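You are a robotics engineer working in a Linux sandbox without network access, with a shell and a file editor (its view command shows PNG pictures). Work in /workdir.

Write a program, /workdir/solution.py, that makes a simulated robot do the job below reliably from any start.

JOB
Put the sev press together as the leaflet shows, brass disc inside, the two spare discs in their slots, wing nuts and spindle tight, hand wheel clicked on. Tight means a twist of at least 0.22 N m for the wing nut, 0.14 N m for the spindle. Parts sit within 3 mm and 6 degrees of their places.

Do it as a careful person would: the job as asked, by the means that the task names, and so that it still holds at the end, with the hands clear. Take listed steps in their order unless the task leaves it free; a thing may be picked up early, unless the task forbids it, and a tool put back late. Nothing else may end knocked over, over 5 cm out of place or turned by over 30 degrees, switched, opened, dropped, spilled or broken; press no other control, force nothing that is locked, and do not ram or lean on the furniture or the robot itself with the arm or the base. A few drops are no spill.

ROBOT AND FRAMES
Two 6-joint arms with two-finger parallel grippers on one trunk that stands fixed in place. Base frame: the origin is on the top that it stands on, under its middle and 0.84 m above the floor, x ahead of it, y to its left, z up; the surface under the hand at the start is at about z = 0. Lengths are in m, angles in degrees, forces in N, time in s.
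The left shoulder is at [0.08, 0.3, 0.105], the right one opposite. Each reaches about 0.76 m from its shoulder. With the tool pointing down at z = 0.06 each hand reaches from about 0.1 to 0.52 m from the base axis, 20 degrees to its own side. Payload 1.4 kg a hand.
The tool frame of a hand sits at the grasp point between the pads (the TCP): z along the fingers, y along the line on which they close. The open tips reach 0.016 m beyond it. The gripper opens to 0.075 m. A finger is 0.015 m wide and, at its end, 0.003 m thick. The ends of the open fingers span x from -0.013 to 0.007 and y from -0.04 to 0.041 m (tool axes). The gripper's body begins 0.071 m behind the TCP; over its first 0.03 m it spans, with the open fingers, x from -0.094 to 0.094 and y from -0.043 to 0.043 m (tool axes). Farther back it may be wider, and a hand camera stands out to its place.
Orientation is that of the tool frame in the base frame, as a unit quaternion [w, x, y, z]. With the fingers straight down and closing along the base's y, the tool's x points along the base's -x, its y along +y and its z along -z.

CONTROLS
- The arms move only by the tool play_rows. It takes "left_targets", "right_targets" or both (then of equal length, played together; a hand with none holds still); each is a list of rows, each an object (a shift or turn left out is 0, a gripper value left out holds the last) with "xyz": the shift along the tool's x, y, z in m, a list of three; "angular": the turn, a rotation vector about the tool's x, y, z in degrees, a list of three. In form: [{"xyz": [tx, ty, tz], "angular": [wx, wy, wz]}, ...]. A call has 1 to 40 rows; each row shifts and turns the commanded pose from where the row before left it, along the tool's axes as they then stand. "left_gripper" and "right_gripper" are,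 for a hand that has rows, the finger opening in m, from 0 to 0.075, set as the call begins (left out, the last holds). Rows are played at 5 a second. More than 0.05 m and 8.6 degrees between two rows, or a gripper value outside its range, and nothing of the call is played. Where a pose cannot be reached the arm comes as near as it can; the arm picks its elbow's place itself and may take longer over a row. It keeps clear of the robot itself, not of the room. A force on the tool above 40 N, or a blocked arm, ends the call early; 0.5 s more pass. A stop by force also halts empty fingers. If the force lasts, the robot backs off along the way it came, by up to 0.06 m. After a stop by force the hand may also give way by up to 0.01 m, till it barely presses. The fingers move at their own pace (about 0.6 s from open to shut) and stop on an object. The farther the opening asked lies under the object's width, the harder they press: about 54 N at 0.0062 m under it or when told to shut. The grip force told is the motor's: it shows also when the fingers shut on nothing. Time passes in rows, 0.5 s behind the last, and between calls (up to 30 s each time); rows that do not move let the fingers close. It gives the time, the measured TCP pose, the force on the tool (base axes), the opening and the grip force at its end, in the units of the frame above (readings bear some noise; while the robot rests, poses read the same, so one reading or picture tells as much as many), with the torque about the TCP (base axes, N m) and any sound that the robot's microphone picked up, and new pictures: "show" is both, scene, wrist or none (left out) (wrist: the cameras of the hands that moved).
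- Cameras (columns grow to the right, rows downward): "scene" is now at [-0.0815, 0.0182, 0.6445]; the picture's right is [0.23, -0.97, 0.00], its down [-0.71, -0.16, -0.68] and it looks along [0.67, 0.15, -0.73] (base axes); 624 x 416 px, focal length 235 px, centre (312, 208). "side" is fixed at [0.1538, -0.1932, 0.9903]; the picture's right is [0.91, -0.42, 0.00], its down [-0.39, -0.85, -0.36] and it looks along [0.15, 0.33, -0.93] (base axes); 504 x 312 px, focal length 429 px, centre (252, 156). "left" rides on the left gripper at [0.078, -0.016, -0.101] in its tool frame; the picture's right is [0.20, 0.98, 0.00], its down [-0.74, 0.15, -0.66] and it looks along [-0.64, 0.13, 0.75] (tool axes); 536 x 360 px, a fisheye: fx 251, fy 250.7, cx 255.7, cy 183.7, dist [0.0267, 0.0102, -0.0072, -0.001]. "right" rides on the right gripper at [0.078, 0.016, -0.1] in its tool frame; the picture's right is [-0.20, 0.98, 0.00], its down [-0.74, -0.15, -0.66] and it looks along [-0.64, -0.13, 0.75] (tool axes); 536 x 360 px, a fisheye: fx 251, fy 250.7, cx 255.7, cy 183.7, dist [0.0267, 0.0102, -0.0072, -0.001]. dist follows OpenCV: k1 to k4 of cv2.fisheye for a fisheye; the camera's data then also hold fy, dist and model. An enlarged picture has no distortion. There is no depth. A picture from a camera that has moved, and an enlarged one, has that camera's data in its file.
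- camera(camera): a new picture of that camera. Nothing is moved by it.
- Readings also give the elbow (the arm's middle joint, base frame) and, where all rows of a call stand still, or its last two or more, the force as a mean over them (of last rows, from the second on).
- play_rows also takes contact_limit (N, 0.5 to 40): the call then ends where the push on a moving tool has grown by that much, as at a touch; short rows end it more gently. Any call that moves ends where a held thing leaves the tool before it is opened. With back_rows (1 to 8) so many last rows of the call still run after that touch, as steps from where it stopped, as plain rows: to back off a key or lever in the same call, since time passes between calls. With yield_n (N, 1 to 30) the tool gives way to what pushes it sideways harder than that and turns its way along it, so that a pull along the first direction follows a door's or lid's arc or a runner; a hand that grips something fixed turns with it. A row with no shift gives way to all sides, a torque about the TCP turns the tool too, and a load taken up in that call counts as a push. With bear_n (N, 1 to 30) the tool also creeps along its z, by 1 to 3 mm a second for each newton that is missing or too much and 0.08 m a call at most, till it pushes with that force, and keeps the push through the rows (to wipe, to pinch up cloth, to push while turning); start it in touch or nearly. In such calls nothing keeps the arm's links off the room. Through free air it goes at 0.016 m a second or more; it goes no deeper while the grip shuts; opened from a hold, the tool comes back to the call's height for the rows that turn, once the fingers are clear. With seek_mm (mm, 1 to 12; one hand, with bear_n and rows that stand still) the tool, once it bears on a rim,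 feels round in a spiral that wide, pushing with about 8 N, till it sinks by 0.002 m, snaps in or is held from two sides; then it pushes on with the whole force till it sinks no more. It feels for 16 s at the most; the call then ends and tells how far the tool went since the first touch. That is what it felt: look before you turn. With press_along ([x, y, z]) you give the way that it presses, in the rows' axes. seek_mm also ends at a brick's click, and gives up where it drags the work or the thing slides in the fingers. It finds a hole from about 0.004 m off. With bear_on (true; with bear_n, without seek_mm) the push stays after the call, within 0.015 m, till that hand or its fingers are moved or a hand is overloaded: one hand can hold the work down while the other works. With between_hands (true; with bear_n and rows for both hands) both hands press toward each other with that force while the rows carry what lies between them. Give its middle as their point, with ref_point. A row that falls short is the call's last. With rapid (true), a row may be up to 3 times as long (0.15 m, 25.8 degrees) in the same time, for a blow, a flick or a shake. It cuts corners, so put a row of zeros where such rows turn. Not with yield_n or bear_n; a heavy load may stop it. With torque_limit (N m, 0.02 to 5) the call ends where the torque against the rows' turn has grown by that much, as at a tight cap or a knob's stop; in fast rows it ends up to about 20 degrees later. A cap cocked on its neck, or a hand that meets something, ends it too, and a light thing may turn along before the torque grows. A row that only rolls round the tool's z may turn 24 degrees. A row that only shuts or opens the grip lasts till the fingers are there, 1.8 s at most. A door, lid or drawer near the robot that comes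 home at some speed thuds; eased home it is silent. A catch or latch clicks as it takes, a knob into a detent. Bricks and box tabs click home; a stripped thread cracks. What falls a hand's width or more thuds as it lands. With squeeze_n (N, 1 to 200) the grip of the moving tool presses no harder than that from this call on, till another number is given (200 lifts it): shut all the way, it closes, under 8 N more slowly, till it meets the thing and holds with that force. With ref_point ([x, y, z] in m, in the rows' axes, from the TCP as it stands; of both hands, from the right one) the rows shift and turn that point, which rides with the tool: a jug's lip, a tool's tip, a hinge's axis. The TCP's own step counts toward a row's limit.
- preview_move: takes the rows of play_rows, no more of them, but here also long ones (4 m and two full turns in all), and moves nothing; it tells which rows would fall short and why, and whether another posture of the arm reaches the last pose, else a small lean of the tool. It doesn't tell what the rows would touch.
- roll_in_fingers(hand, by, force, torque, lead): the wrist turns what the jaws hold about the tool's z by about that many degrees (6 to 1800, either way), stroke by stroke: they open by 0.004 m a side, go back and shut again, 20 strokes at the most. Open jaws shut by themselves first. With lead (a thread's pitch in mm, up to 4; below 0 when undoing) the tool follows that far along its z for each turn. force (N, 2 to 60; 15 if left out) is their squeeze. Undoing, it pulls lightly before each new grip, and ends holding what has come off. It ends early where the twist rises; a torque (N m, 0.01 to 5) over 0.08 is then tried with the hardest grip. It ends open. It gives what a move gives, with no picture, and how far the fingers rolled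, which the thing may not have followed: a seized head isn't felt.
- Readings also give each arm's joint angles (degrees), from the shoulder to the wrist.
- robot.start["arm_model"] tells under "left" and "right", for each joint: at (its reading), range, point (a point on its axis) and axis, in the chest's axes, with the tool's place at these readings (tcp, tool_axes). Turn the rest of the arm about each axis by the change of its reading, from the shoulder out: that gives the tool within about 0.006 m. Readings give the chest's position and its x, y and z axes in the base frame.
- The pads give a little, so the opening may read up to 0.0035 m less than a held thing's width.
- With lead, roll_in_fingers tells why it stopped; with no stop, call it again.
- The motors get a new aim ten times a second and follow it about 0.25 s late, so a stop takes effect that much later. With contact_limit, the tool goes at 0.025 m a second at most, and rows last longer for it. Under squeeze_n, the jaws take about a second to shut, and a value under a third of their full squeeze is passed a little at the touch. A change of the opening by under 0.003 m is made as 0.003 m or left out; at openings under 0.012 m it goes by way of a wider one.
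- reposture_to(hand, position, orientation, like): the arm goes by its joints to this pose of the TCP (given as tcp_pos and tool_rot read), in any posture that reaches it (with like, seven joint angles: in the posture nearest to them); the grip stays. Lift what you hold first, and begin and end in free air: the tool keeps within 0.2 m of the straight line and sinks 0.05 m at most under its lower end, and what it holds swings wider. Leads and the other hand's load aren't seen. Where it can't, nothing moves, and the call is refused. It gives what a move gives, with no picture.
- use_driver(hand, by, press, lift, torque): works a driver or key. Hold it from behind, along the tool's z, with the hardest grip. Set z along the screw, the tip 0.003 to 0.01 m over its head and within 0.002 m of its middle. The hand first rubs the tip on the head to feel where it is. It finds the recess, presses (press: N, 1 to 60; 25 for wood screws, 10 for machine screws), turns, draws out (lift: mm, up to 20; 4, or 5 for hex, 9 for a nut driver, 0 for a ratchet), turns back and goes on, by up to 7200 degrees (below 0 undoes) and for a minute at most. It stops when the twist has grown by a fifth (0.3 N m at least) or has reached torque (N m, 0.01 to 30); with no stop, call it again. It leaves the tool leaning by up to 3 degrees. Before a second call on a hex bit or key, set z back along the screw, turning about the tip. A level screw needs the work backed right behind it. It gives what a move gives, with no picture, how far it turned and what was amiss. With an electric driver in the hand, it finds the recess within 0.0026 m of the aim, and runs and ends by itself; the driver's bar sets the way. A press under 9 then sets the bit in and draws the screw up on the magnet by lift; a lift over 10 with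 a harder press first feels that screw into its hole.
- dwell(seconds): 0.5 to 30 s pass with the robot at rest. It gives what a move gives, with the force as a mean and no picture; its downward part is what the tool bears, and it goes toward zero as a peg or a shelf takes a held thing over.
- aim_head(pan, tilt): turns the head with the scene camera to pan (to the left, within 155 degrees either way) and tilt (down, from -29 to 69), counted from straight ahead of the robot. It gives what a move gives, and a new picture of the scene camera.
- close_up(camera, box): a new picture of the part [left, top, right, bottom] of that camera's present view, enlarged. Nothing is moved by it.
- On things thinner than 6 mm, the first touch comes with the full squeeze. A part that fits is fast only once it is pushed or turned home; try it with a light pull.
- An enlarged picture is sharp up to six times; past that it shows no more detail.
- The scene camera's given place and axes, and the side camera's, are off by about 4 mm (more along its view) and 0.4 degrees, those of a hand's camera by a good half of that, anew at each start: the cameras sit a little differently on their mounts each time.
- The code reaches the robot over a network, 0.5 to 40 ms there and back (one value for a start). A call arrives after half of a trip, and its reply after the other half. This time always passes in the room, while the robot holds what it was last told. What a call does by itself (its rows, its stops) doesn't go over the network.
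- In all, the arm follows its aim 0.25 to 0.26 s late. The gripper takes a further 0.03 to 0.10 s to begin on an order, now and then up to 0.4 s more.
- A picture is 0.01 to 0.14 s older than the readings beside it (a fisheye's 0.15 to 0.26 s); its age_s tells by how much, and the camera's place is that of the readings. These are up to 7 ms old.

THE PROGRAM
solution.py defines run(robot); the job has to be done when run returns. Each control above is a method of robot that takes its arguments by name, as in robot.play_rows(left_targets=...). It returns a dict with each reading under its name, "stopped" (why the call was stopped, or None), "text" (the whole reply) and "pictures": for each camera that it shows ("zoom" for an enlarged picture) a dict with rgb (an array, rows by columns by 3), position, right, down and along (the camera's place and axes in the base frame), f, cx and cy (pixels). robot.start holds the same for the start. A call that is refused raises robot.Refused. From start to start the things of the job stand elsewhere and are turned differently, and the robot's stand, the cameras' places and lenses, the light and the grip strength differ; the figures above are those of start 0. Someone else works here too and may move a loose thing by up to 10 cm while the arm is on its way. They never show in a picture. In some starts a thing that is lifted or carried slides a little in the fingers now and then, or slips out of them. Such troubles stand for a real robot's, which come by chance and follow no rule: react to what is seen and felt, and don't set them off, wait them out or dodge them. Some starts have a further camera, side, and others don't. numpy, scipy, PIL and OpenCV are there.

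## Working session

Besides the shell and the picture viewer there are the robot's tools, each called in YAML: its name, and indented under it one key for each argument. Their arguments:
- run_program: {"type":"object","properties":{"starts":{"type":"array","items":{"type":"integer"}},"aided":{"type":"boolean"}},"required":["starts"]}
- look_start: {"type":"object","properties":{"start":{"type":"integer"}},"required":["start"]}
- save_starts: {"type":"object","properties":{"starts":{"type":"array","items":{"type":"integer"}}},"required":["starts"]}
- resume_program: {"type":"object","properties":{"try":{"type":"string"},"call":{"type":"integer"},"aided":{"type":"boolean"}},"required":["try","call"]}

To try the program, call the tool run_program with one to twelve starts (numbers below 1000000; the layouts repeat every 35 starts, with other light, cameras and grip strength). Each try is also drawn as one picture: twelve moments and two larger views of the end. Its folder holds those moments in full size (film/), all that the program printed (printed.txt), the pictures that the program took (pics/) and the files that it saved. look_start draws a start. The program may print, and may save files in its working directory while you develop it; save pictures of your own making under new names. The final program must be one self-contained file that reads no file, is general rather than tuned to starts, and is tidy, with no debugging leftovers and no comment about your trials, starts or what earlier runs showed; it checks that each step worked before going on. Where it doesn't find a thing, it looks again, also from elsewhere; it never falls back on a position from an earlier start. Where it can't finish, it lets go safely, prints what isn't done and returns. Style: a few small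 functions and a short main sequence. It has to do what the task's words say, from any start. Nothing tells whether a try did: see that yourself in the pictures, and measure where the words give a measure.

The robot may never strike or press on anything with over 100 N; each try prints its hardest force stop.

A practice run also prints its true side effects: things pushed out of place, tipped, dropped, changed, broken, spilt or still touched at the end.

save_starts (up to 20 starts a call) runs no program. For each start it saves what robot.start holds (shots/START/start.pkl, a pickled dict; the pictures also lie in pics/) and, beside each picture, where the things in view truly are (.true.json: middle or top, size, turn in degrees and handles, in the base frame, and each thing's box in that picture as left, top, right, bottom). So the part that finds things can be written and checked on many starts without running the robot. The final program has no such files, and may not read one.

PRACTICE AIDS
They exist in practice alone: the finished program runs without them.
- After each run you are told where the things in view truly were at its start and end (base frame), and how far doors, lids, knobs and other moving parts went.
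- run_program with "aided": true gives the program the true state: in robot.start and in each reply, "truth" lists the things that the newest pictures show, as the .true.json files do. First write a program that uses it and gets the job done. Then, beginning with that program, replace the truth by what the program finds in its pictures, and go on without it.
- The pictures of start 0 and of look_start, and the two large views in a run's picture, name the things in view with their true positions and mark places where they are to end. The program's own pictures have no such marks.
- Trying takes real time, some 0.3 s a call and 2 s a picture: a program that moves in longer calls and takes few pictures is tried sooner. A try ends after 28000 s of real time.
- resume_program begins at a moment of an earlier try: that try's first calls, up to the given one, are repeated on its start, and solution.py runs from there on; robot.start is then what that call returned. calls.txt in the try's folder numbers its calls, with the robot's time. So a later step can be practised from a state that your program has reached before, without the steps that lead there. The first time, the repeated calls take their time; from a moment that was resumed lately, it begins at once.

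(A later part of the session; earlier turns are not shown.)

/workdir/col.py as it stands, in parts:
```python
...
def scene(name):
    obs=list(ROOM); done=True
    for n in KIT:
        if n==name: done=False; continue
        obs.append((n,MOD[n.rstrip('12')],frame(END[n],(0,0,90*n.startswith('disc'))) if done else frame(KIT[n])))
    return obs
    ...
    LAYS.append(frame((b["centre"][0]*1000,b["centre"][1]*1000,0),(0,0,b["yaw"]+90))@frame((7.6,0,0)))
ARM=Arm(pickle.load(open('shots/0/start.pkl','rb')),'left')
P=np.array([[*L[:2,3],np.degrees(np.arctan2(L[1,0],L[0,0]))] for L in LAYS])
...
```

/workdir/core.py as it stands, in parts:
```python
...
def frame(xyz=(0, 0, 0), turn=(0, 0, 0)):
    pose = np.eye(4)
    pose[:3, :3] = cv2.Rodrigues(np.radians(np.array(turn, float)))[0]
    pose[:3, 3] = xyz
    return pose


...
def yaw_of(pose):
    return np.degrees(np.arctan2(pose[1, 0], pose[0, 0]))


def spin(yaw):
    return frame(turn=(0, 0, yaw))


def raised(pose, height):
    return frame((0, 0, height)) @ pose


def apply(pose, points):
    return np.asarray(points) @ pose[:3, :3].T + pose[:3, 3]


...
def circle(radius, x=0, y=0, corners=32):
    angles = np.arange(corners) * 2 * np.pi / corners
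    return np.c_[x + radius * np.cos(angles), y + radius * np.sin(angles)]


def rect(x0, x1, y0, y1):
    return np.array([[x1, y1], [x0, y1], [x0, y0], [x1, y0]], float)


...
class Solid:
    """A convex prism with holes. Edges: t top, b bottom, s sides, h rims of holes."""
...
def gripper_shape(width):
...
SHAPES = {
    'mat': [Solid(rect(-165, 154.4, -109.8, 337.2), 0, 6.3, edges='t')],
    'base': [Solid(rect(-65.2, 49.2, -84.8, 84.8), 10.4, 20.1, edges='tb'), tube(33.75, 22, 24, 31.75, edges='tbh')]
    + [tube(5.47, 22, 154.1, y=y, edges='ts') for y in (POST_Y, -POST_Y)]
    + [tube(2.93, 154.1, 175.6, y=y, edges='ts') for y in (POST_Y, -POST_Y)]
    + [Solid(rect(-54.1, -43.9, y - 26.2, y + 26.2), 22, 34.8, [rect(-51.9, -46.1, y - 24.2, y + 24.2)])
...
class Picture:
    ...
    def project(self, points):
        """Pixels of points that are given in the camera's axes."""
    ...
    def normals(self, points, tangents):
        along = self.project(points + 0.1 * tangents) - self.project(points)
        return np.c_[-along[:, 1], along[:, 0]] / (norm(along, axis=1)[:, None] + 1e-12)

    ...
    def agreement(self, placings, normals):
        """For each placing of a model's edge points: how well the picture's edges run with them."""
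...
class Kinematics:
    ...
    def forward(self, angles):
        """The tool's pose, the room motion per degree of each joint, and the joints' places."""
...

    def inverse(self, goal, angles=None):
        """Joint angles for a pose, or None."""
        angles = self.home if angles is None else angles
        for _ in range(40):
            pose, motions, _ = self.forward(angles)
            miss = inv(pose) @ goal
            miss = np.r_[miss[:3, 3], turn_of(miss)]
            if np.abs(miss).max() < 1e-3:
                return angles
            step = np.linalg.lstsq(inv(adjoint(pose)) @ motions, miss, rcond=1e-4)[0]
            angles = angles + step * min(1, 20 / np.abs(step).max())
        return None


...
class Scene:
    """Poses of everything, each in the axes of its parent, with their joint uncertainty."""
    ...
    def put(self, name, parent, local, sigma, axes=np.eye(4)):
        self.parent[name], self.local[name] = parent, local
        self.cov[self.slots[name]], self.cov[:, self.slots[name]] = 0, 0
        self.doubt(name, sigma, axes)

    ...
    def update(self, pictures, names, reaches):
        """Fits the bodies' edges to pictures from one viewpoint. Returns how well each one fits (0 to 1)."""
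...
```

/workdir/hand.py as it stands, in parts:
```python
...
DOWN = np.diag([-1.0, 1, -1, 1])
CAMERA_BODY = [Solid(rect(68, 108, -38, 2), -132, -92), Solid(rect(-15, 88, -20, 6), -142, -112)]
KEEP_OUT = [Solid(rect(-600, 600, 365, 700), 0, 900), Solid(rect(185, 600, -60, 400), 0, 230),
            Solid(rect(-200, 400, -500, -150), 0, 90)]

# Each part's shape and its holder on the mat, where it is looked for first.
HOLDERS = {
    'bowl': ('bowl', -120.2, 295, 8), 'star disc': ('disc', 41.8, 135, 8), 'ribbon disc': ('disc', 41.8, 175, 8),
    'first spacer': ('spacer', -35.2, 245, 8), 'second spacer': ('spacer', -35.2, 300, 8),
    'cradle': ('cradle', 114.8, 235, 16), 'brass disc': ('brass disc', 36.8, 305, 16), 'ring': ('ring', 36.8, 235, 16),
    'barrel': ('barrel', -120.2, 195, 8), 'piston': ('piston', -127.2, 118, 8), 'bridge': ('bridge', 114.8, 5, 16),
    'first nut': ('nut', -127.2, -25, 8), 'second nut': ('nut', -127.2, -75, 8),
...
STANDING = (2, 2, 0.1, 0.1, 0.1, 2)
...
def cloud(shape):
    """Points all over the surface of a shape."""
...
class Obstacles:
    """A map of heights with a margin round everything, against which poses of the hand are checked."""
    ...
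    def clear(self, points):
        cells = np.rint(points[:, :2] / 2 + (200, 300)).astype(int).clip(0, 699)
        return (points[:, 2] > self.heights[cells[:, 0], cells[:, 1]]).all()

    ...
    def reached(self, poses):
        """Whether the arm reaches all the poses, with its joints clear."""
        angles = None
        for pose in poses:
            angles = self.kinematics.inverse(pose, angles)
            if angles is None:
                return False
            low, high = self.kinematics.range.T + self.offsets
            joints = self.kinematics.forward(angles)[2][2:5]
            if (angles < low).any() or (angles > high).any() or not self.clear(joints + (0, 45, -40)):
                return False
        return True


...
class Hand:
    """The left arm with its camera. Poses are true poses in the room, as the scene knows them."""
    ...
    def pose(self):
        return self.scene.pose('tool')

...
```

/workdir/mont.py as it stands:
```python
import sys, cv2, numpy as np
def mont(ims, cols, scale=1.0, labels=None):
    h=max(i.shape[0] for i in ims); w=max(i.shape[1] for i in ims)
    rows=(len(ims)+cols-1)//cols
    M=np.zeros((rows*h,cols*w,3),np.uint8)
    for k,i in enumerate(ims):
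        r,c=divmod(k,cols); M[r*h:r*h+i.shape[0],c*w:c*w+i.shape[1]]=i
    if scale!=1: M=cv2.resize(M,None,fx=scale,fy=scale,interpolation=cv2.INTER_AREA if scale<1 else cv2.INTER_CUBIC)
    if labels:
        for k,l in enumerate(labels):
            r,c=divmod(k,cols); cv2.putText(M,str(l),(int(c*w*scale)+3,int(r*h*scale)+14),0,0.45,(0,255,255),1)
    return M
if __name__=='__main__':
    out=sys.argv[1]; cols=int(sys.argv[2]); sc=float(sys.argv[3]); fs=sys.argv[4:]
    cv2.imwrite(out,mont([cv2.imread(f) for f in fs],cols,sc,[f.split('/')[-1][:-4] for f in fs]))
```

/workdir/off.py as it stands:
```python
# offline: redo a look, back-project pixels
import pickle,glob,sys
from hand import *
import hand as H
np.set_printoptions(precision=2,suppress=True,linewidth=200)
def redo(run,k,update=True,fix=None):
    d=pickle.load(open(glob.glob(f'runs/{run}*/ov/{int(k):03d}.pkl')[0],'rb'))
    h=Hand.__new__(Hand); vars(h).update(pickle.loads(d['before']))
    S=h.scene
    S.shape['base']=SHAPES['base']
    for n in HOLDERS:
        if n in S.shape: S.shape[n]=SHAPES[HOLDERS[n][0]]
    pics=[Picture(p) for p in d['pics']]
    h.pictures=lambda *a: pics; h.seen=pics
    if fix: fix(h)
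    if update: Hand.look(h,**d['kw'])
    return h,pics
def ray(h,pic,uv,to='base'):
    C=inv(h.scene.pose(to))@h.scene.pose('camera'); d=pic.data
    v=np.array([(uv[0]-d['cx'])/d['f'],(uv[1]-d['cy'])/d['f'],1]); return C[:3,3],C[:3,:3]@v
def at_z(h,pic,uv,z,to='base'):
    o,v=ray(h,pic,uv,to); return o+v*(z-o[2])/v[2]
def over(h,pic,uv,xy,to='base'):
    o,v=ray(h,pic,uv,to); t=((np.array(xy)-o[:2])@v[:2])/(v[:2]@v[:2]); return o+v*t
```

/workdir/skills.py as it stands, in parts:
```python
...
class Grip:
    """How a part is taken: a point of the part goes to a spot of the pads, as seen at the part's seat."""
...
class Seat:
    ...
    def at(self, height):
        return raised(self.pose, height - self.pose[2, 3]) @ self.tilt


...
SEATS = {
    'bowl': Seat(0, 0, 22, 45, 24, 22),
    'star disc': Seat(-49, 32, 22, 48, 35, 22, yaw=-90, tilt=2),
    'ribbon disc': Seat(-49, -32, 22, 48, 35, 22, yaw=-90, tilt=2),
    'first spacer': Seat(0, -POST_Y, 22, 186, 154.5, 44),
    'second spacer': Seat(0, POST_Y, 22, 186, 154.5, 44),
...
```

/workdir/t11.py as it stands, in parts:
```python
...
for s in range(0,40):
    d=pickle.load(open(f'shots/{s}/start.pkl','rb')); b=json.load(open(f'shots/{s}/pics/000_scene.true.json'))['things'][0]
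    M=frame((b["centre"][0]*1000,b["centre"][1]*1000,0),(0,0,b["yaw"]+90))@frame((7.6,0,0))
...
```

```bash
cd /workdir; sed -i 's/not self.clear(joints + (0, 45, -40))/not self.clear(joints + (0, 75, -40))/' hand.py
cat > plan.py <<'E'
# offline feasibility of grips with the run-time obstacle map
import pickle,json
from skills import *
np.set_printoptions(precision=1,suppress=True,linewidth=200)
LAYS=[]
for s in range(35):
    b=json.load(open(f'shots/{s}/pics/000_scene.true.json'))['things'][0]
    LAYS.append(frame((b["centre"][0]*1000,b["centre"][1]*1000,0),(0,0,b["yaw"]+90))@frame((7.6,0,0)))
P=np.array([[*L[:2,3],yaw_of(L)] for L in LAYS])
EXT=[LAYS[i] for i in sorted({*P.argmin(0),*P.argmax(0),np.hypot(P[:,0]-60,P[:,1]-300).argmax()})]
KIN=Kinematics(pickle.load(open('shots/0/start.pkl','rb')))
def scene_for(name,L):
    S=Scene(KIN,['mat','base',*HOLDERS]); S.put('mat',None,L,STANDING); S.put('base','mat',np.eye(4),STANDING); S.shape.update(mat=SHAPES['mat'],base=SHAPES['base']); done=True
    for n,(k,*p) in HOLDERS.items():
        done=done and n!=name; S.put(n,'base',SEATS[n].pose if done else frame(p),STANDING); S.shape[n]=SHAPES[k]
    return S
class Room:
    def __init__(s,name,width):
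        s.name=name; s.S=scene_for(name,np.eye(4)); s.pts=cloud(gripper_shape(width)+CAMERA_BODY)
        s.obs=[(n,s.S.pose(n),sol) for n in s.S.shape if n not in(name,'mat') for sol in s.S.shape[n]]+[('wall',np.eye(4),k) for k in KEEP_OUT]
        s.O=[Obstacles(scene_for(name,L),width,0,[name]) for L in EXT]
    def gap(s,T):
        X=apply(T,s.pts); best=(X[:,2].min()-8+5,'floor')
        for n,p,sol in s.obs:
            Q=apply(inv(p),X); Q=Q[norm(Q-sol.centre,axis=1)<sol.radius+30]
            if len(Q):
                d=(Q@sol.planes[:,:3].T+sol.planes[:,3]).max(1)
                for h in sol.holes[:1]: d=np.maximum(d,-(Q@h[:,:3].T+h[:,3])[:,np.abs(h[:,2])<.5].max(1))
                best=min(best,(d.min(),n))
        return best
    def reach(s,T):
        out=(99,0)
        for L in EXT:
            q=KIN.inverse(L@T)
            if q is None: return (-99,0)
            m=np.minimum(q-KIN.range[:,0],KIN.range[:,1]-q); wall=365-75-apply(inv(L),KIN.forward(q)[2][2:5])[:,1].max()
            out=min(out,(m.min(),m.argmin()+1),(wall/3,9))
        return out
    def text(s,T,up):
        g=min(s.gap(T),s.gap(raised(T,up/2)),s.gap(raised(T,up))); r=min(s.reach(T),s.reach(raised(T,up))); return f'{g[0]:.0f}{g[1][:4]}/r{r[0]:.0f}j{r[1]}'+('*' if g[0]>4 and r[0]>3 else ''),min(g[0],r[0]*1.5)
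def table(name,grips,low=None,only=-99):
    seat=SEATS[name]; w=grips[0][1].width; A=Room(name,min(w+14,75)); B=Room(name,min(w+8,75))
    for label,g in grips:
        b=B.text(seat.at(low or seat.release)@g.tool,seat.clear-(low or seat.release))
        if b[1]<only: continue
        a=max([A.text(frame(HOLDERS[name][1:])@spin(t)@g.tool,45)+(t,) for t in g.turns if abs(yaw_of(spin(t)@g.axes))<120],key=lambda x:x[1],default=('-',-99,0))
        if a[1]>=only: print(label,'pick',a[0],'turn',a[2],'place',b[0],flush=True)
E
cat > t19.py <<'E'
from plan import *
print(P.min(0),P.max(0))
table('cradle',[((y,l),Grip((0,0,13),y,l,59.5,spot=(1,12),turns=(0,180))) for y in(-75,-68,-62,-55,-45) for l in(17,21,26)],72)
for side in(1,-1):
    print('wall side',side)
    table('cradle',[((y,l,t),Grip(apply(spin(y),(0,28*side,13)),y,l,3.4,spot=(1,12),tilt=t,turns=(0,180))) for y in(-90,-75,-60,-45,-30,-15,0,15,30) for l in(15,22,30,38) for t in(0,)],72,only=0)
E
time python t19.py
```

```text
[344.6  60.1  -6. ] [376.6 190.    7. ]
(-75, 17) pick -4wall/r2j4 turn 180 place 8base/r-2j4
(-75, 21) pick -6wall/r-0j4 turn 180 place 13base/r2j4
(-75, 26) pick -8wall/r-4j4 turn 180 place 7base/r5j4*
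(-68, 17) pick -16wall/r7j4 turn 0 place 8base/r0j4
(-68, 21) pick -13wall/r7j9 turn 0 place 8base/r5j4*
(-68, 26) pick -18wall/r1j9 turn 0 place 5base/r8j4*
(-62, 17) pick -19wall/r10j4 turn 0 place 3base/r1j4
(-62, 21) pick -16wall/r7j9 turn 0 place 2base/r7j4
(-62, 26) pick -12wall/r2j9 turn 0 place -1base/r11j4
(-55, 17) pick -23wall/r11j9 turn 0 place 2base/r3j4
(-55, 21) pick -18wall/r7j9 turn 0 place -2base/r9j4
(-55, 26) pick -13wall/r3j9 turn 0 place -4base/r13j4
(-45, 17) pick -25wall/r11j9 turn 0 place -3base/r4j4
(-45, 21) pick -20wall/r8j9 turn 0 place -3base/r10j4
(-45, 26) pick -13wall/r4j9 turn 0 place -5base/r16j4
wall side 1
(-75, 22, 0) pick 13ring/r2j6 turn 180 place 4base/r0j4
(0, 38, 0) pick 20floo/r4j9* turn 0 place 2base/r15j9
(15, 30, 0) pick 5spin/r9j9* turn 0 place 0base/r6j4
wall side -1
(-60, 15, 0) pick 16ring/r13j9* turn 0 place 0base/r1j4
(-60, 22, 0) pick 10wall/r11j9* turn 0 place 8base/r9j4*
(-60, 30, 0) pick 0wall/r3j9 turn 0 place 11base/r16j4*
(-45, 22, 0) pick 19wall/r11j9* turn 0 place 5base/r12j4*
(-45, 30, 0) pick 20ring/r8j9* turn 0 place 12base/r19j9*
(-45, 38, 0) pick 19ring/r2j9 turn 0 place 18ribb/r12j9*
(-30, 30, 0) pick 21floo/r10j9* turn 0 place 5base/r23j9*
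(-30, 38, 0) pick 20floo/r9j9* turn 0 place 14base/r16j9*
(-15, 30, 0) pick 11spin/r11j9* turn 0 place 0base/r18j4
(-15, 38, 0) pick 8spin/r10j9* turn 0 place 5base/r21j9*
real	0m6.354s
user	0m6.418s
sys	0m0.116s
```

```bash
cd /workdir; cat > t19.py <<'E'
from plan import *
print('brass'); table('brass disc',[((y,l),Grip((0,0,2.2),y,l,51,spot=(2,14.5))) for y in(-90,-75,-60,-45,-30,-15,0,15,30) for l in(0,5,10,18,28)],only=1)
print('barrel'); table('barrel',[((y,l),Grip((0,0,58),y,l,51)) for y in(-60,-40,-20,0) for l in(12,18,26)],only=2)
print('piston'); table('piston',[((y,l),Grip((0,0,47),y,l,14,spot=(0,10))) for y in(-60,-40,-20,0) for l in(20,26,32)],only=-3)
print('bridge'); table('bridge',[((y,l),Grip((0,0,14),y,l,25.8,spot=(2,13),turns=(0,180))) for y in(-75,-62,-45,-30,-15,0) for l in(22,27,33)],only=-3)
E
time python t19.py
```

```text
brass
barrel
piston
(-60, 20) pick 45floo/r0j9 turn 120 place 3barr/r2j4
(-60, 26) pick 45floo/r0j6 turn 120 place 1barr/r8j4
(-60, 32) pick 44floo/r3j9* turn 110 place 0barr/r13j4
(-40, 20) pick 45floo/r0j9 turn 100 place 3barr/r5j4
(-40, 26) pick 45floo/r0j6 turn 100 place 1barr/r14j4
(-40, 32) pick 44floo/r3j9* turn 90 place 0barr/r16j9
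(-20, 20) pick 45floo/r0j9 turn 80 place 3barr/r3j4
(-20, 26) pick 45floo/r0j6 turn 80 place 1barr/r13j4
(-20, 32) pick 44floo/r3j9* turn 70 place 0barr/r19j9
(0, 26) pick 45floo/r0j6 turn 60 place 1barr/r5j4
(0, 32) pick 44floo/r3j9* turn 50 place 0barr/r12j4
bridge
(-75, 22) pick 8wall/r20j4* turn 0 place 11barr/r2j4
(-75, 27) pick 11wall/r24j4* turn 0 place 11barr/r4j4*
(-75, 33) pick 14wall/r29j4* turn 0 place 10barr/r7j4*
(-62, 22) pick -1wall/r25j4 turn 0 place 11barr/r6j4*
(-62, 27) pick 4wall/r32j4 turn 0 place 11barr/r10j4*
(-62, 33) pick 9wall/r30j9* turn 0 place 10barr/r15j4*
(-45, 27) pick -2base/r34j9 turn 0 place 11barr/r16j4*
(-45, 33) pick -3crad/r30j9 turn 0 place 10barr/r15j9*
real	0m34.217s
user	0m34.227s
sys	0m0.104s
```

```bash
cd /workdir; python - <<'E'
s=open('hand.py').read()
a=s.index("KEEP_OUT = ["); b=s.index("# Each part's shape")
s=s[:a]+"""WALL, FLOUR_BOWL = Solid(rect(-600, 600, 365, 700), 0, 900), Solid(rect(-200, 400, -500, -150), 0, 90)
LEAFLET = [Solid(rect(185 + height / 4, 600, -60, 400), 0, height + 40) for height in range(0, 200, 40)]
KEEP_OUT = [WALL, FLOUR_BOWL, *LEAFLET]

"""+s[b:]
open('hand.py','w').write(s)
s=open('plan.py').read()
s=s.replace("def __init__(s,name,width):","def __init__(s,name,width,skip=()):").replace("if n not in(name,'mat')","if n not in(name,'mat',*skip)").replace("def table(name,grips,low=None,only=-99):","def table(name,grips,low=None,only=-99,skip=()):").replace("B=Room(name,min(w+8,75))","B=Room(name,min(w+8,75),skip)")
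s=s.replace("key=lambda x:x[1],default","key=lambda x:min(x[1],12),default").replace("if abs(yaw_of(spin(t)@g.axes))<120]","if abs(yaw_of(spin(t)@g.axes))<120 and (len(g.turns)<20 or t%20==0)]")
open('plan.py','w').write(s)
E
cat > t19.py <<'E'
from plan import *
print('brass'); table('brass disc',[((y,l),Grip((0,0,2.2),y,l,51,spot=(2,14.5))) for y in(-90,-75,-60,-45,-30,-15,0,15) for l in(0,5,12,20,28)],only=-3,skip=['cradle'])
print('barrel'); table('barrel',[((y,l),Grip((0,0,58),y,l,51)) for y in(-80,-60,-40,-20,0) for l in(12,18,26)],only=-9)
E
time python t19.py
```

```text
brass
(-90, 28) pick 11wall/r4j9* turn -180 place 8base/r18j4*
(-75, 28) pick 6wall/r4j9* turn 160 place 6base/r21j9*
(-45, 28) pick 6wall/r4j9* turn 140 place -3base/r20j9
(-15, 28) pick 6wall/r4j9* turn 100 place -0base/r23j9
(0, 28) pick 1wall/r4j9 turn 80 place 2base/r27j9
(15, 28) pick 6wall/r4j9* turn 80 place -0base/r24j4
barrel
(-80, 12) pick 55floo/r-2j9 turn 160 place 29base/r3j4*
(-80, 18) pick 55floo/r-3j9 turn 160 place 39base/r9j4*
(-80, 26) pick 54floo/r-3j9 turn 160 place 20base/r12j4*
(-60, 12) pick 55floo/r-2j9 turn 140 place 16base/r6j4*
(-60, 18) pick 55floo/r-3j9 turn 140 place 21base/r14j4*
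(-60, 26) pick 54floo/r-3j9 turn 140 place 18base/r21j4*
(-40, 12) pick 55floo/r-2j9 turn 120 place 9base/r7j4*
(-40, 18) pick 55floo/r-3j9 turn 120 place 12base/r16j4*
(-40, 26) pick 54floo/r-3j9 turn 120 place 10base/r22j9*
(-20, 12) pick 55floo/r-2j9 turn 100 place 12base/r6j4*
(-20, 18) pick 55floo/r-3j9 turn 100 place 10base/r15j4*
(-20, 26) pick 54floo/r-3j9 turn 100 place 8base/r24j9*
(0, 12) pick 55floo/r-2j9 turn 80 place 14base/r4j4*
(0, 18) pick 55floo/r-3j9 turn 80 place 14base/r11j4*
(0, 26) pick 54floo/r-3j9 turn 80 place 15base/r19j4*
real	0m35.200s
user	0m34.999s
sys	0m0.094s
```

```bash
cd /workdir; cat > t18.py <<'E'
from off import *
import dbg; Hand.look=dbg._look
h,p=redo('014_start12',28); S=h.scene; K=S.kinematics
G=S.pose('base')@frame((-45.0,290.7,117.1),(-12.1,140.2,4.3))
q=K.inverse(G); T,M,pts=K.forward(q); ax=M[3:].T
print(pts,ax)
d=pts[4]-pts[5]; print('j5 point from j6 axis: along j5 axis',d@ax[4],'along j6',d@ax[5], 'tcp from j6 point',apply(inv(T),pts[5]),apply(inv(T),pts[4]),apply(inv(T),pts[3]))
print('mat y of j5',apply(inv(S.pose('mat')),pts[4]),S.pose('mat')[:3,:3].T@ax[4])
E
python t18.py; python - <<'E'
import cv2,numpy as np,glob
ims=[cv2.resize(cv2.imread(f)[20:300,80:440],None,fx=2,fy=2,interpolation=cv2.INTER_CUBIC) for f in [sorted(glob.glob('/workdir/runs/014_start9/film/*'))[i] for i in (0,4,8,11)]]
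cv2.imwrite('/workdir/tmp/a.png',cv2.convertScaleAbs(np.vstack([np.hstack(ims[:2]),np.hstack(ims[2:])]),alpha=1.4))
E
```

```text
[[ 59.9  300.    64.2 ]
 [ 75.23 312.85 105.1 ]
 [ 37.39 280.98 364.42]
 [228.71 442.47 333.49]
 [285.79 490.74 295.5 ]
 [283.03 473.35 245.49]] [[ 0.    0.   -1.  ]
 [-0.65  0.76  0.  ]
 [-0.65  0.76 -0.  ]
 [-0.65  0.76  0.  ]
 [ 0.63  0.53  0.57]
 [-0.62 -0.1   0.78]]
j5 point from j6 axis: along j5 axis 39.548046021036775 along j6 35.31456556626867 tcp from j6 point [ -43.95    0.01 -130.99] [ -79.86   16.6  -166.31] [ -54.    -21.81 -236.22]
mat y of j5 [-90.89 300.22 296.12] [0.62 0.53 0.58]
```

View /workdir/tmp/a.png

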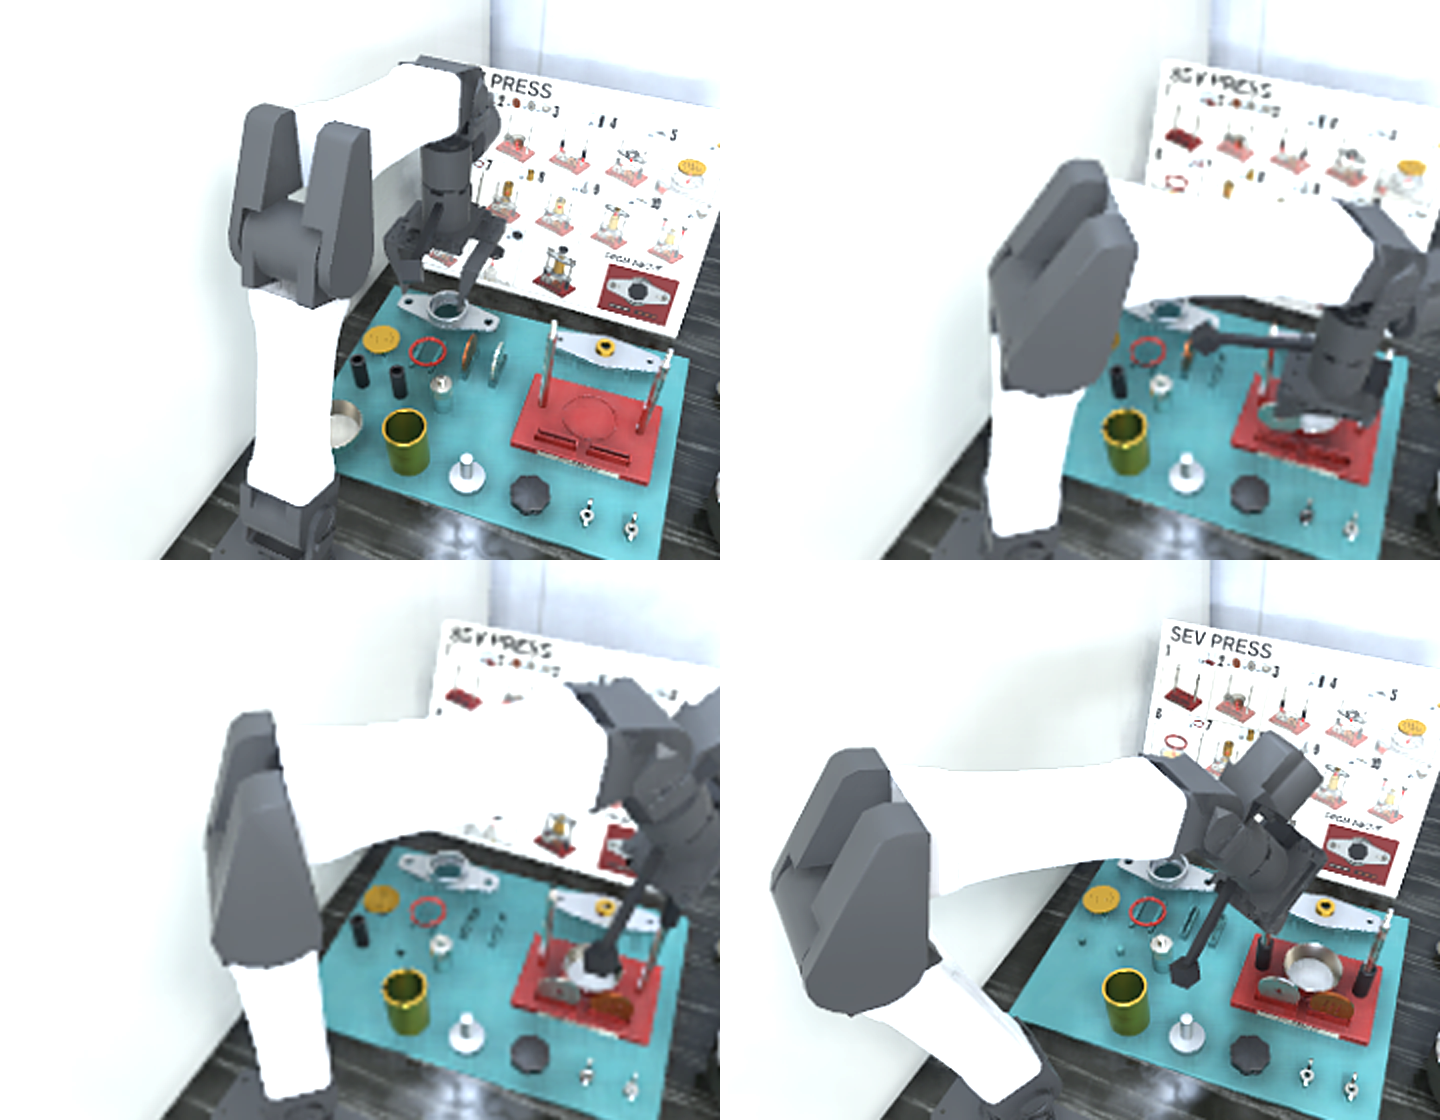

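```bash
cd /workdir; python - <<'E'
s=open('hand.py').read()
s=s.replace("CAMERA_BODY = [Solid(rect(68, 108, -38, 2), -132, -92), Solid(rect(-15, 88, -20, 6), -142, -112)]",
"CAMERA_BODY = [Solid(circle(19, 88, -18, 8), -131, -93), Solid(rect(-15, 88, -20, 6), -142, -112)]")
s=s.replace("""            joints = self.kinematics.forward(angles)[2][2:5]
            if (angles < low).any() or (angles > high).any() or not self.clear(joints + (0, 75, -40)):
""","""            motors = self.kinematics.motors(angles)
            if (angles < low).any() or (angles > high).any() or not self.clear(motors + (0, 50, -45)):
""")
open('hand.py','w').write(s)
s=open('core.py').read()
s=s.replace("""    def inverse(self, goal""","""    def motors(self, angles):
        \"\"\"The middles of the elbow and of the two motors that stand out at the wrist.\"\"\"
        _, motions, points = self.forward(angles)
        return np.array([points[2], points[3], points[4] + 40 * motions[3:, 4]])

    def inverse(self, goal""")
open('core.py','w').write(s)
s=open('plan.py').read()
s=s.replace("wall=365-75-apply(inv(L),KIN.forward(q)[2][2:5])[:,1].max()","wall=365-45-apply(inv(L),KIN.motors(q))[:,1].max()").replace("(wall/3,9)","(wall/2,9)")
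open('plan.py','w').write(s)
E
cat > t19.py <<'E'
from plan import *
A=Room('brass disc',63); B=Room('brass disc',57,['cradle'])
for l in (0,5,10,15,20,28):
    print('lean',l,'pick',*[f"{y}:"+A.text(frame(HOLDERS['brass disc'][1:])@Grip((0,0,2.2),y,l,51,spot=(2,14.5)).tool,20)[0] for y in (-20,-10,0,10,20,40,60,80,100,120)])
    print('    place',*[f"{y}:"+B.text(SEATS['brass disc'].at(89.5)@Grip((0,0,2.2),y,l,51,spot=(2,14.5)).tool,15)[0] for y in (-110,-100,-90,-80,-70,-60,-45,-30,-15,0,15)])
E
time python t19.py
```

```text
lean 0 pick -20:-3wall/r-3j9 -10:-2wall/r-7j9 0:0wall/r-12j9 10:-15wall/r-16j9 20:-29wall/r-21j9 40:-47wall/r-29j9 60:-53wall/r-35j9 80:-45wall/r-39j9 100:-45wall/r-40j9 120:-53wall/r-38j9
    place -110:-1base/r5j4 -100:-1base/r4j4 -90:-1base/r3j4 -80:-1base/r2j4 -70:-1base/r1j4 -60:-3base/r1j4 -45:-2base/r0j4 -30:-0base/r0j4 -15:1base/r1j4 0:3base/r2j4 15:1base/r4j4
lean 5 pick -20:-5wall/r-7j9 -10:-3wall/r-10j9 0:0wall/r-12j9 10:-14wall/r-15j9 20:-26wall/r-18j9 40:-43wall/r-24j9 60:-47wall/r-28j9 80:-38wall/r-30j9 100:-38wall/r-31j9 120:-47wall/r-29j9
    place -110:4base/r8j4 -100:4base/r8j4 -90:4base/r8j4 -80:4base/r8j4 -70:4base/r9j4 -60:-1base/r9j4 -45:-3base/r9j4 -30:-1base/r9j4 -15:0base/r9j4 0:3base/r8j4 15:0base/r8j4
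lean 10 pick -20:-8wall/r-10j9 -10:-5wall/r-12j9 0:0wall/r-13j9 10:-13wall/r-14j9 20:-24wall/r-16j9 40:-38wall/r-18j9 60:-40wall/r-20j9 80:-30wall/r-21j9 100:-30wall/r-22j9 120:-40wall/r-21j9
    place -110:4base/r9j4* -100:9base/r11j4* -90:9base/r13j4* -80:9base/r14j4* -70:4base/r15j4* -60:-1base/r16j4 -45:-2base/r16j4 -30:-1base/r16j4 -15:1base/r15j4 0:3base/r14j4 15:1base/r12j4
lean 15 pick -20:-10wall/r-14j9 -10:-6wall/r-14j9 0:0wall/r-13j9 10:-11wall/r-13j9 20:-21wall/r-13j9 40:-32wall/r-12j9 60:-33wall/r-12j9 80:-22wall/r-12j9 100:-22wall/r-12j9 120:-33wall/r-13j9
    place -110:9base/r10j4* -100:14base/r13j4* -90:14base/r16j4* -80:14base/r19j4* -70:9base/r21j4* -60:5base/r22j4* -45:-1base/r24j4 -30:-1base/r24j4 -15:0base/r22j4 0:3base/r20j4 15:0base/r16j4
lean 20 pick -20:-12wall/r-18j9 -10:-7wall/r-16j9 0:0wall/r-14j9 10:-10wall/r-12j9 20:-18wall/r-10j9 40:-27wall/r-6j9 60:-25wall/r-4j9 80:-13wall/r-3j9 100:-13wall/r-3j9 120:-25wall/r-4j9
    place -110:9base/r9j4* -100:16base/r13j4* -90:19base/r17j4* -80:16base/r21j4* -70:9base/r24j4* -60:3base/r27j4 -45:-2base/r31j4 -30:-1base/r31j4 -15:1base/r29j4 0:3base/r25j4 15:1base/r19j4
lean 28 pick -20:-16wall/r-24j9 -10:-9wall/r-19j9 0:0wall/r-14j9 10:-7wall/r-9j9 20:-13wall/r-5j9 40:-17wall/r3j9 60:-12wall/r9j9 80:2wall/r12j9 100:2wall/r12j9 120:-12wall/r-4j6
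    place -110:2base/r7j4 -100:7base/r12j4* -90:8base/r18j4* -80:7base/r24j4* -70:2base/r29j4 -60:-3base/r34j4 -45:-2base/r39j4 -30:-3base/r42j4 -15:1base/r38j4 0:3base/r32j4 15:1base/r24j4
real	0m6.509s
user	0m6.572s
sys	0m0.093s
```

```bash
cd /workdir; cat > t20.py <<'E'
from off import *
import dbg; Hand.look=dbg._look
ims=[]
for run,k in (('014_start12',2),('014_start9',2),('014_start5',2)):
    h,p=redo(run,k); pic=p[0]; V=inv(h.scene.pose('camera'))@h.scene.pose('mat')
    # top view of the table plane near the wall
    X,Y=np.meshgrid(np.arange(200,-250,-1.),np.arange(420,290,-.5),indexing='ij'); uv=pic.project(apply(V,np.stack([X,Y,0*X],-1))).astype(np.float32)-.5
    im=cv2.remap(pic.data['rgb'][...,::-1].copy(),uv,None,cv2.INTER_CUBIC); im=cv2.convertScaleAbs(im,alpha=110/im.mean())
    for y in (360,370,380): im[::4,int((420-y)*2)]=(0,0,255) if y==370 else (0,255,0)
    ims.append(im)
cv2.imwrite('tmp/a.png',cv2.resize(np.hstack(ims),None,fx=1.5,fy=1.5))
E
python t20.py
```

```text
(no output)
```

View /workdir/tmp/a.png

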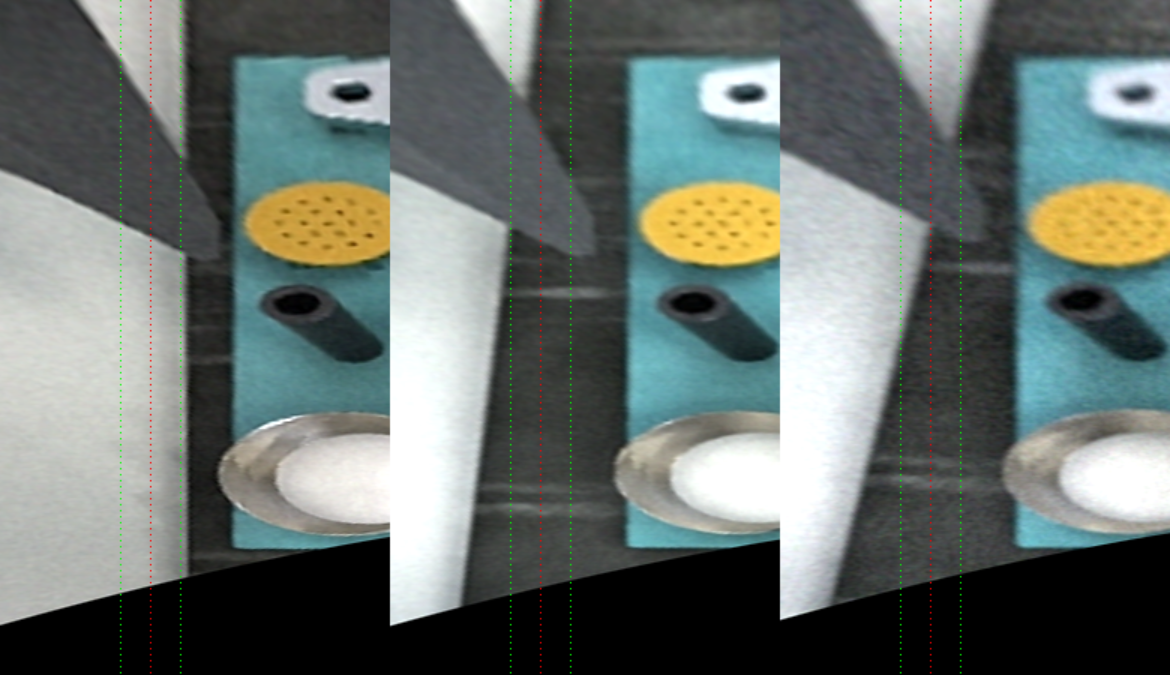

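```bash
cd /workdir; cat > t21.py <<'E'
from plan import *
for s in range(35):
    st=pickle.load(open(f'shots/{s}/start.pkl','rb')); pic=Picture(st['pictures']['scene']); L=LAYS[s]; V=inv(pic.pose)
    best=[]
    for yaw in np.arange(-8,8.1,1):
        xs=np.arange(-330,250,4.); ys=np.arange(330,480,1.)
        P=np.stack(np.broadcast_arrays(L[0,3]+xs[None]*np.cos(np.radians(yaw)),L[1,3]+ys[:,None]+xs[None]*np.sin(np.radians(yaw)),0.),-1)
        X=apply(V,P); N=pic.normals(X[60],np.tile(V[:3,:3]@(np.cos(np.radians(yaw)),np.sin(np.radians(yaw)),0),(len(xs),1)))
        sc=pic.agreement(X,N); best.append((sc.max(),yaw,ys[sc.argmax()]))
    sc,yaw,y=max(best); br=apply(L,(36.8,305,0)); 
    print(s,f'mat {L[0,3]:.0f} {L[1,3]:.0f} {yaw_of(L):.0f} wall score {sc:.2f} yaw {yaw:.0f} y {L[1,3]+y:.0f} rel {y:.0f} brass gap {L[1,3]+y+(br[0]-L[0,3])*np.sin(np.radians(yaw))-br[1]:.0f}')
E
python t21.py
```

```text
0 mat 377 83 0 wall score 0.53 yaw -1 y 445 rel 362 brass gap 56
1 mat 375 169 -1 wall score 0.41 yaw 3 y 560 rel 391 brass gap 89
2 mat 362 173 6 wall score 0.40 yaw -5 y 536 rel 363 brass gap 55
3 mat 358 63 1 wall score 0.53 yaw 1 y 454 rel 391 brass gap 86
4 mat 376 78 6 wall score 0.56 yaw 0 y 462 rel 384 brass gap 77
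5 mat 359 72 7 wall score 0.56 yaw 0 y 446 rel 374 brass gap 67
6 mat 370 165 0 wall score 0.49 yaw 2 y 551 rel 386 brass gap 82
7 mat 368 121 5 wall score 0.50 yaw -1 y 515 rel 394 brass gap 87
8 mat 354 85 -3 wall score 0.56 yaw 0 y 438 rel 353 brass gap 50
9 mat 353 62 3 wall score 0.56 yaw -1 y 441 rel 379 brass gap 72
10 mat 345 176 -6 wall score 0.51 yaw 1 y 559 rel 383 brass gap 85
11 mat 362 124 2 wall score 0.48 yaw -5 y 481 rel 357 brass gap 49
12 mat 373 190 0 wall score 0.41 yaw 3 y 568 rel 378 brass gap 75
13 mat 345 175 0 wall score 0.50 yaw 1 y 553 rel 378 brass gap 74
14 mat 366 175 3 wall score 0.41 yaw 4 y 557 rel 382 brass gap 77
15 mat 356 189 -1 wall score 0.49 yaw 5 y 577 rel 388 brass gap 87
16 mat 359 187 1 wall score 0.50 yaw 0 y 551 rel 364 brass gap 58
17 mat 368 132 3 wall score 0.54 yaw 0 y 499 rel 367 brass gap 60
18 mat 352 135 2 wall score 0.48 yaw -3 y 488 rel 353 brass gap 46
19 mat 349 60 1 wall score 0.55 yaw -1 y 443 rel 383 brass gap 77
20 mat 377 171 2 wall score 0.48 yaw 2 y 550 rel 379 brass gap 74
21 mat 364 110 -2 wall score 0.54 yaw 0 y 494 rel 384 brass gap 80
22 mat 374 158 2 wall score 0.45 yaw 4 y 563 rel 405 brass gap 101
23 mat 350 168 -2 wall score 0.44 yaw 4 y 558 rel 390 brass gap 90
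24 mat 366 170 -1 wall score 0.52 yaw 1 y 549 rel 379 brass gap 75
25 mat 363 127 -3 wall score 0.49 yaw -3 y 494 rel 367 brass gap 62
26 mat 376 79 5 wall score 0.50 yaw 1 y 463 rel 384 brass gap 77
27 mat 374 81 0 wall score 0.52 yaw 0 y 444 rel 363 brass gap 58
28 mat 362 168 6 wall score 0.44 yaw 2 y 557 rel 389 brass gap 82
29 mat 375 187 1 wall score 0.49 yaw -1 y 544 rel 357 brass gap 51
30 mat 366 177 5 wall score 0.50 yaw 2 y 564 rel 387 brass gap 80
31 mat 370 168 -2 wall score 0.47 yaw 5 y 572 rel 404 brass gap 105
32 mat 346 162 -3 wall score 0.51 yaw 0 y 561 rel 399 brass gap 96
33 mat 358 68 6 wall score 0.53 yaw -1 y 442 rel 374 brass gap 67
34 mat 373 172 -2 wall score 0.47 yaw 1 y 554 rel 382 brass gap 79
```

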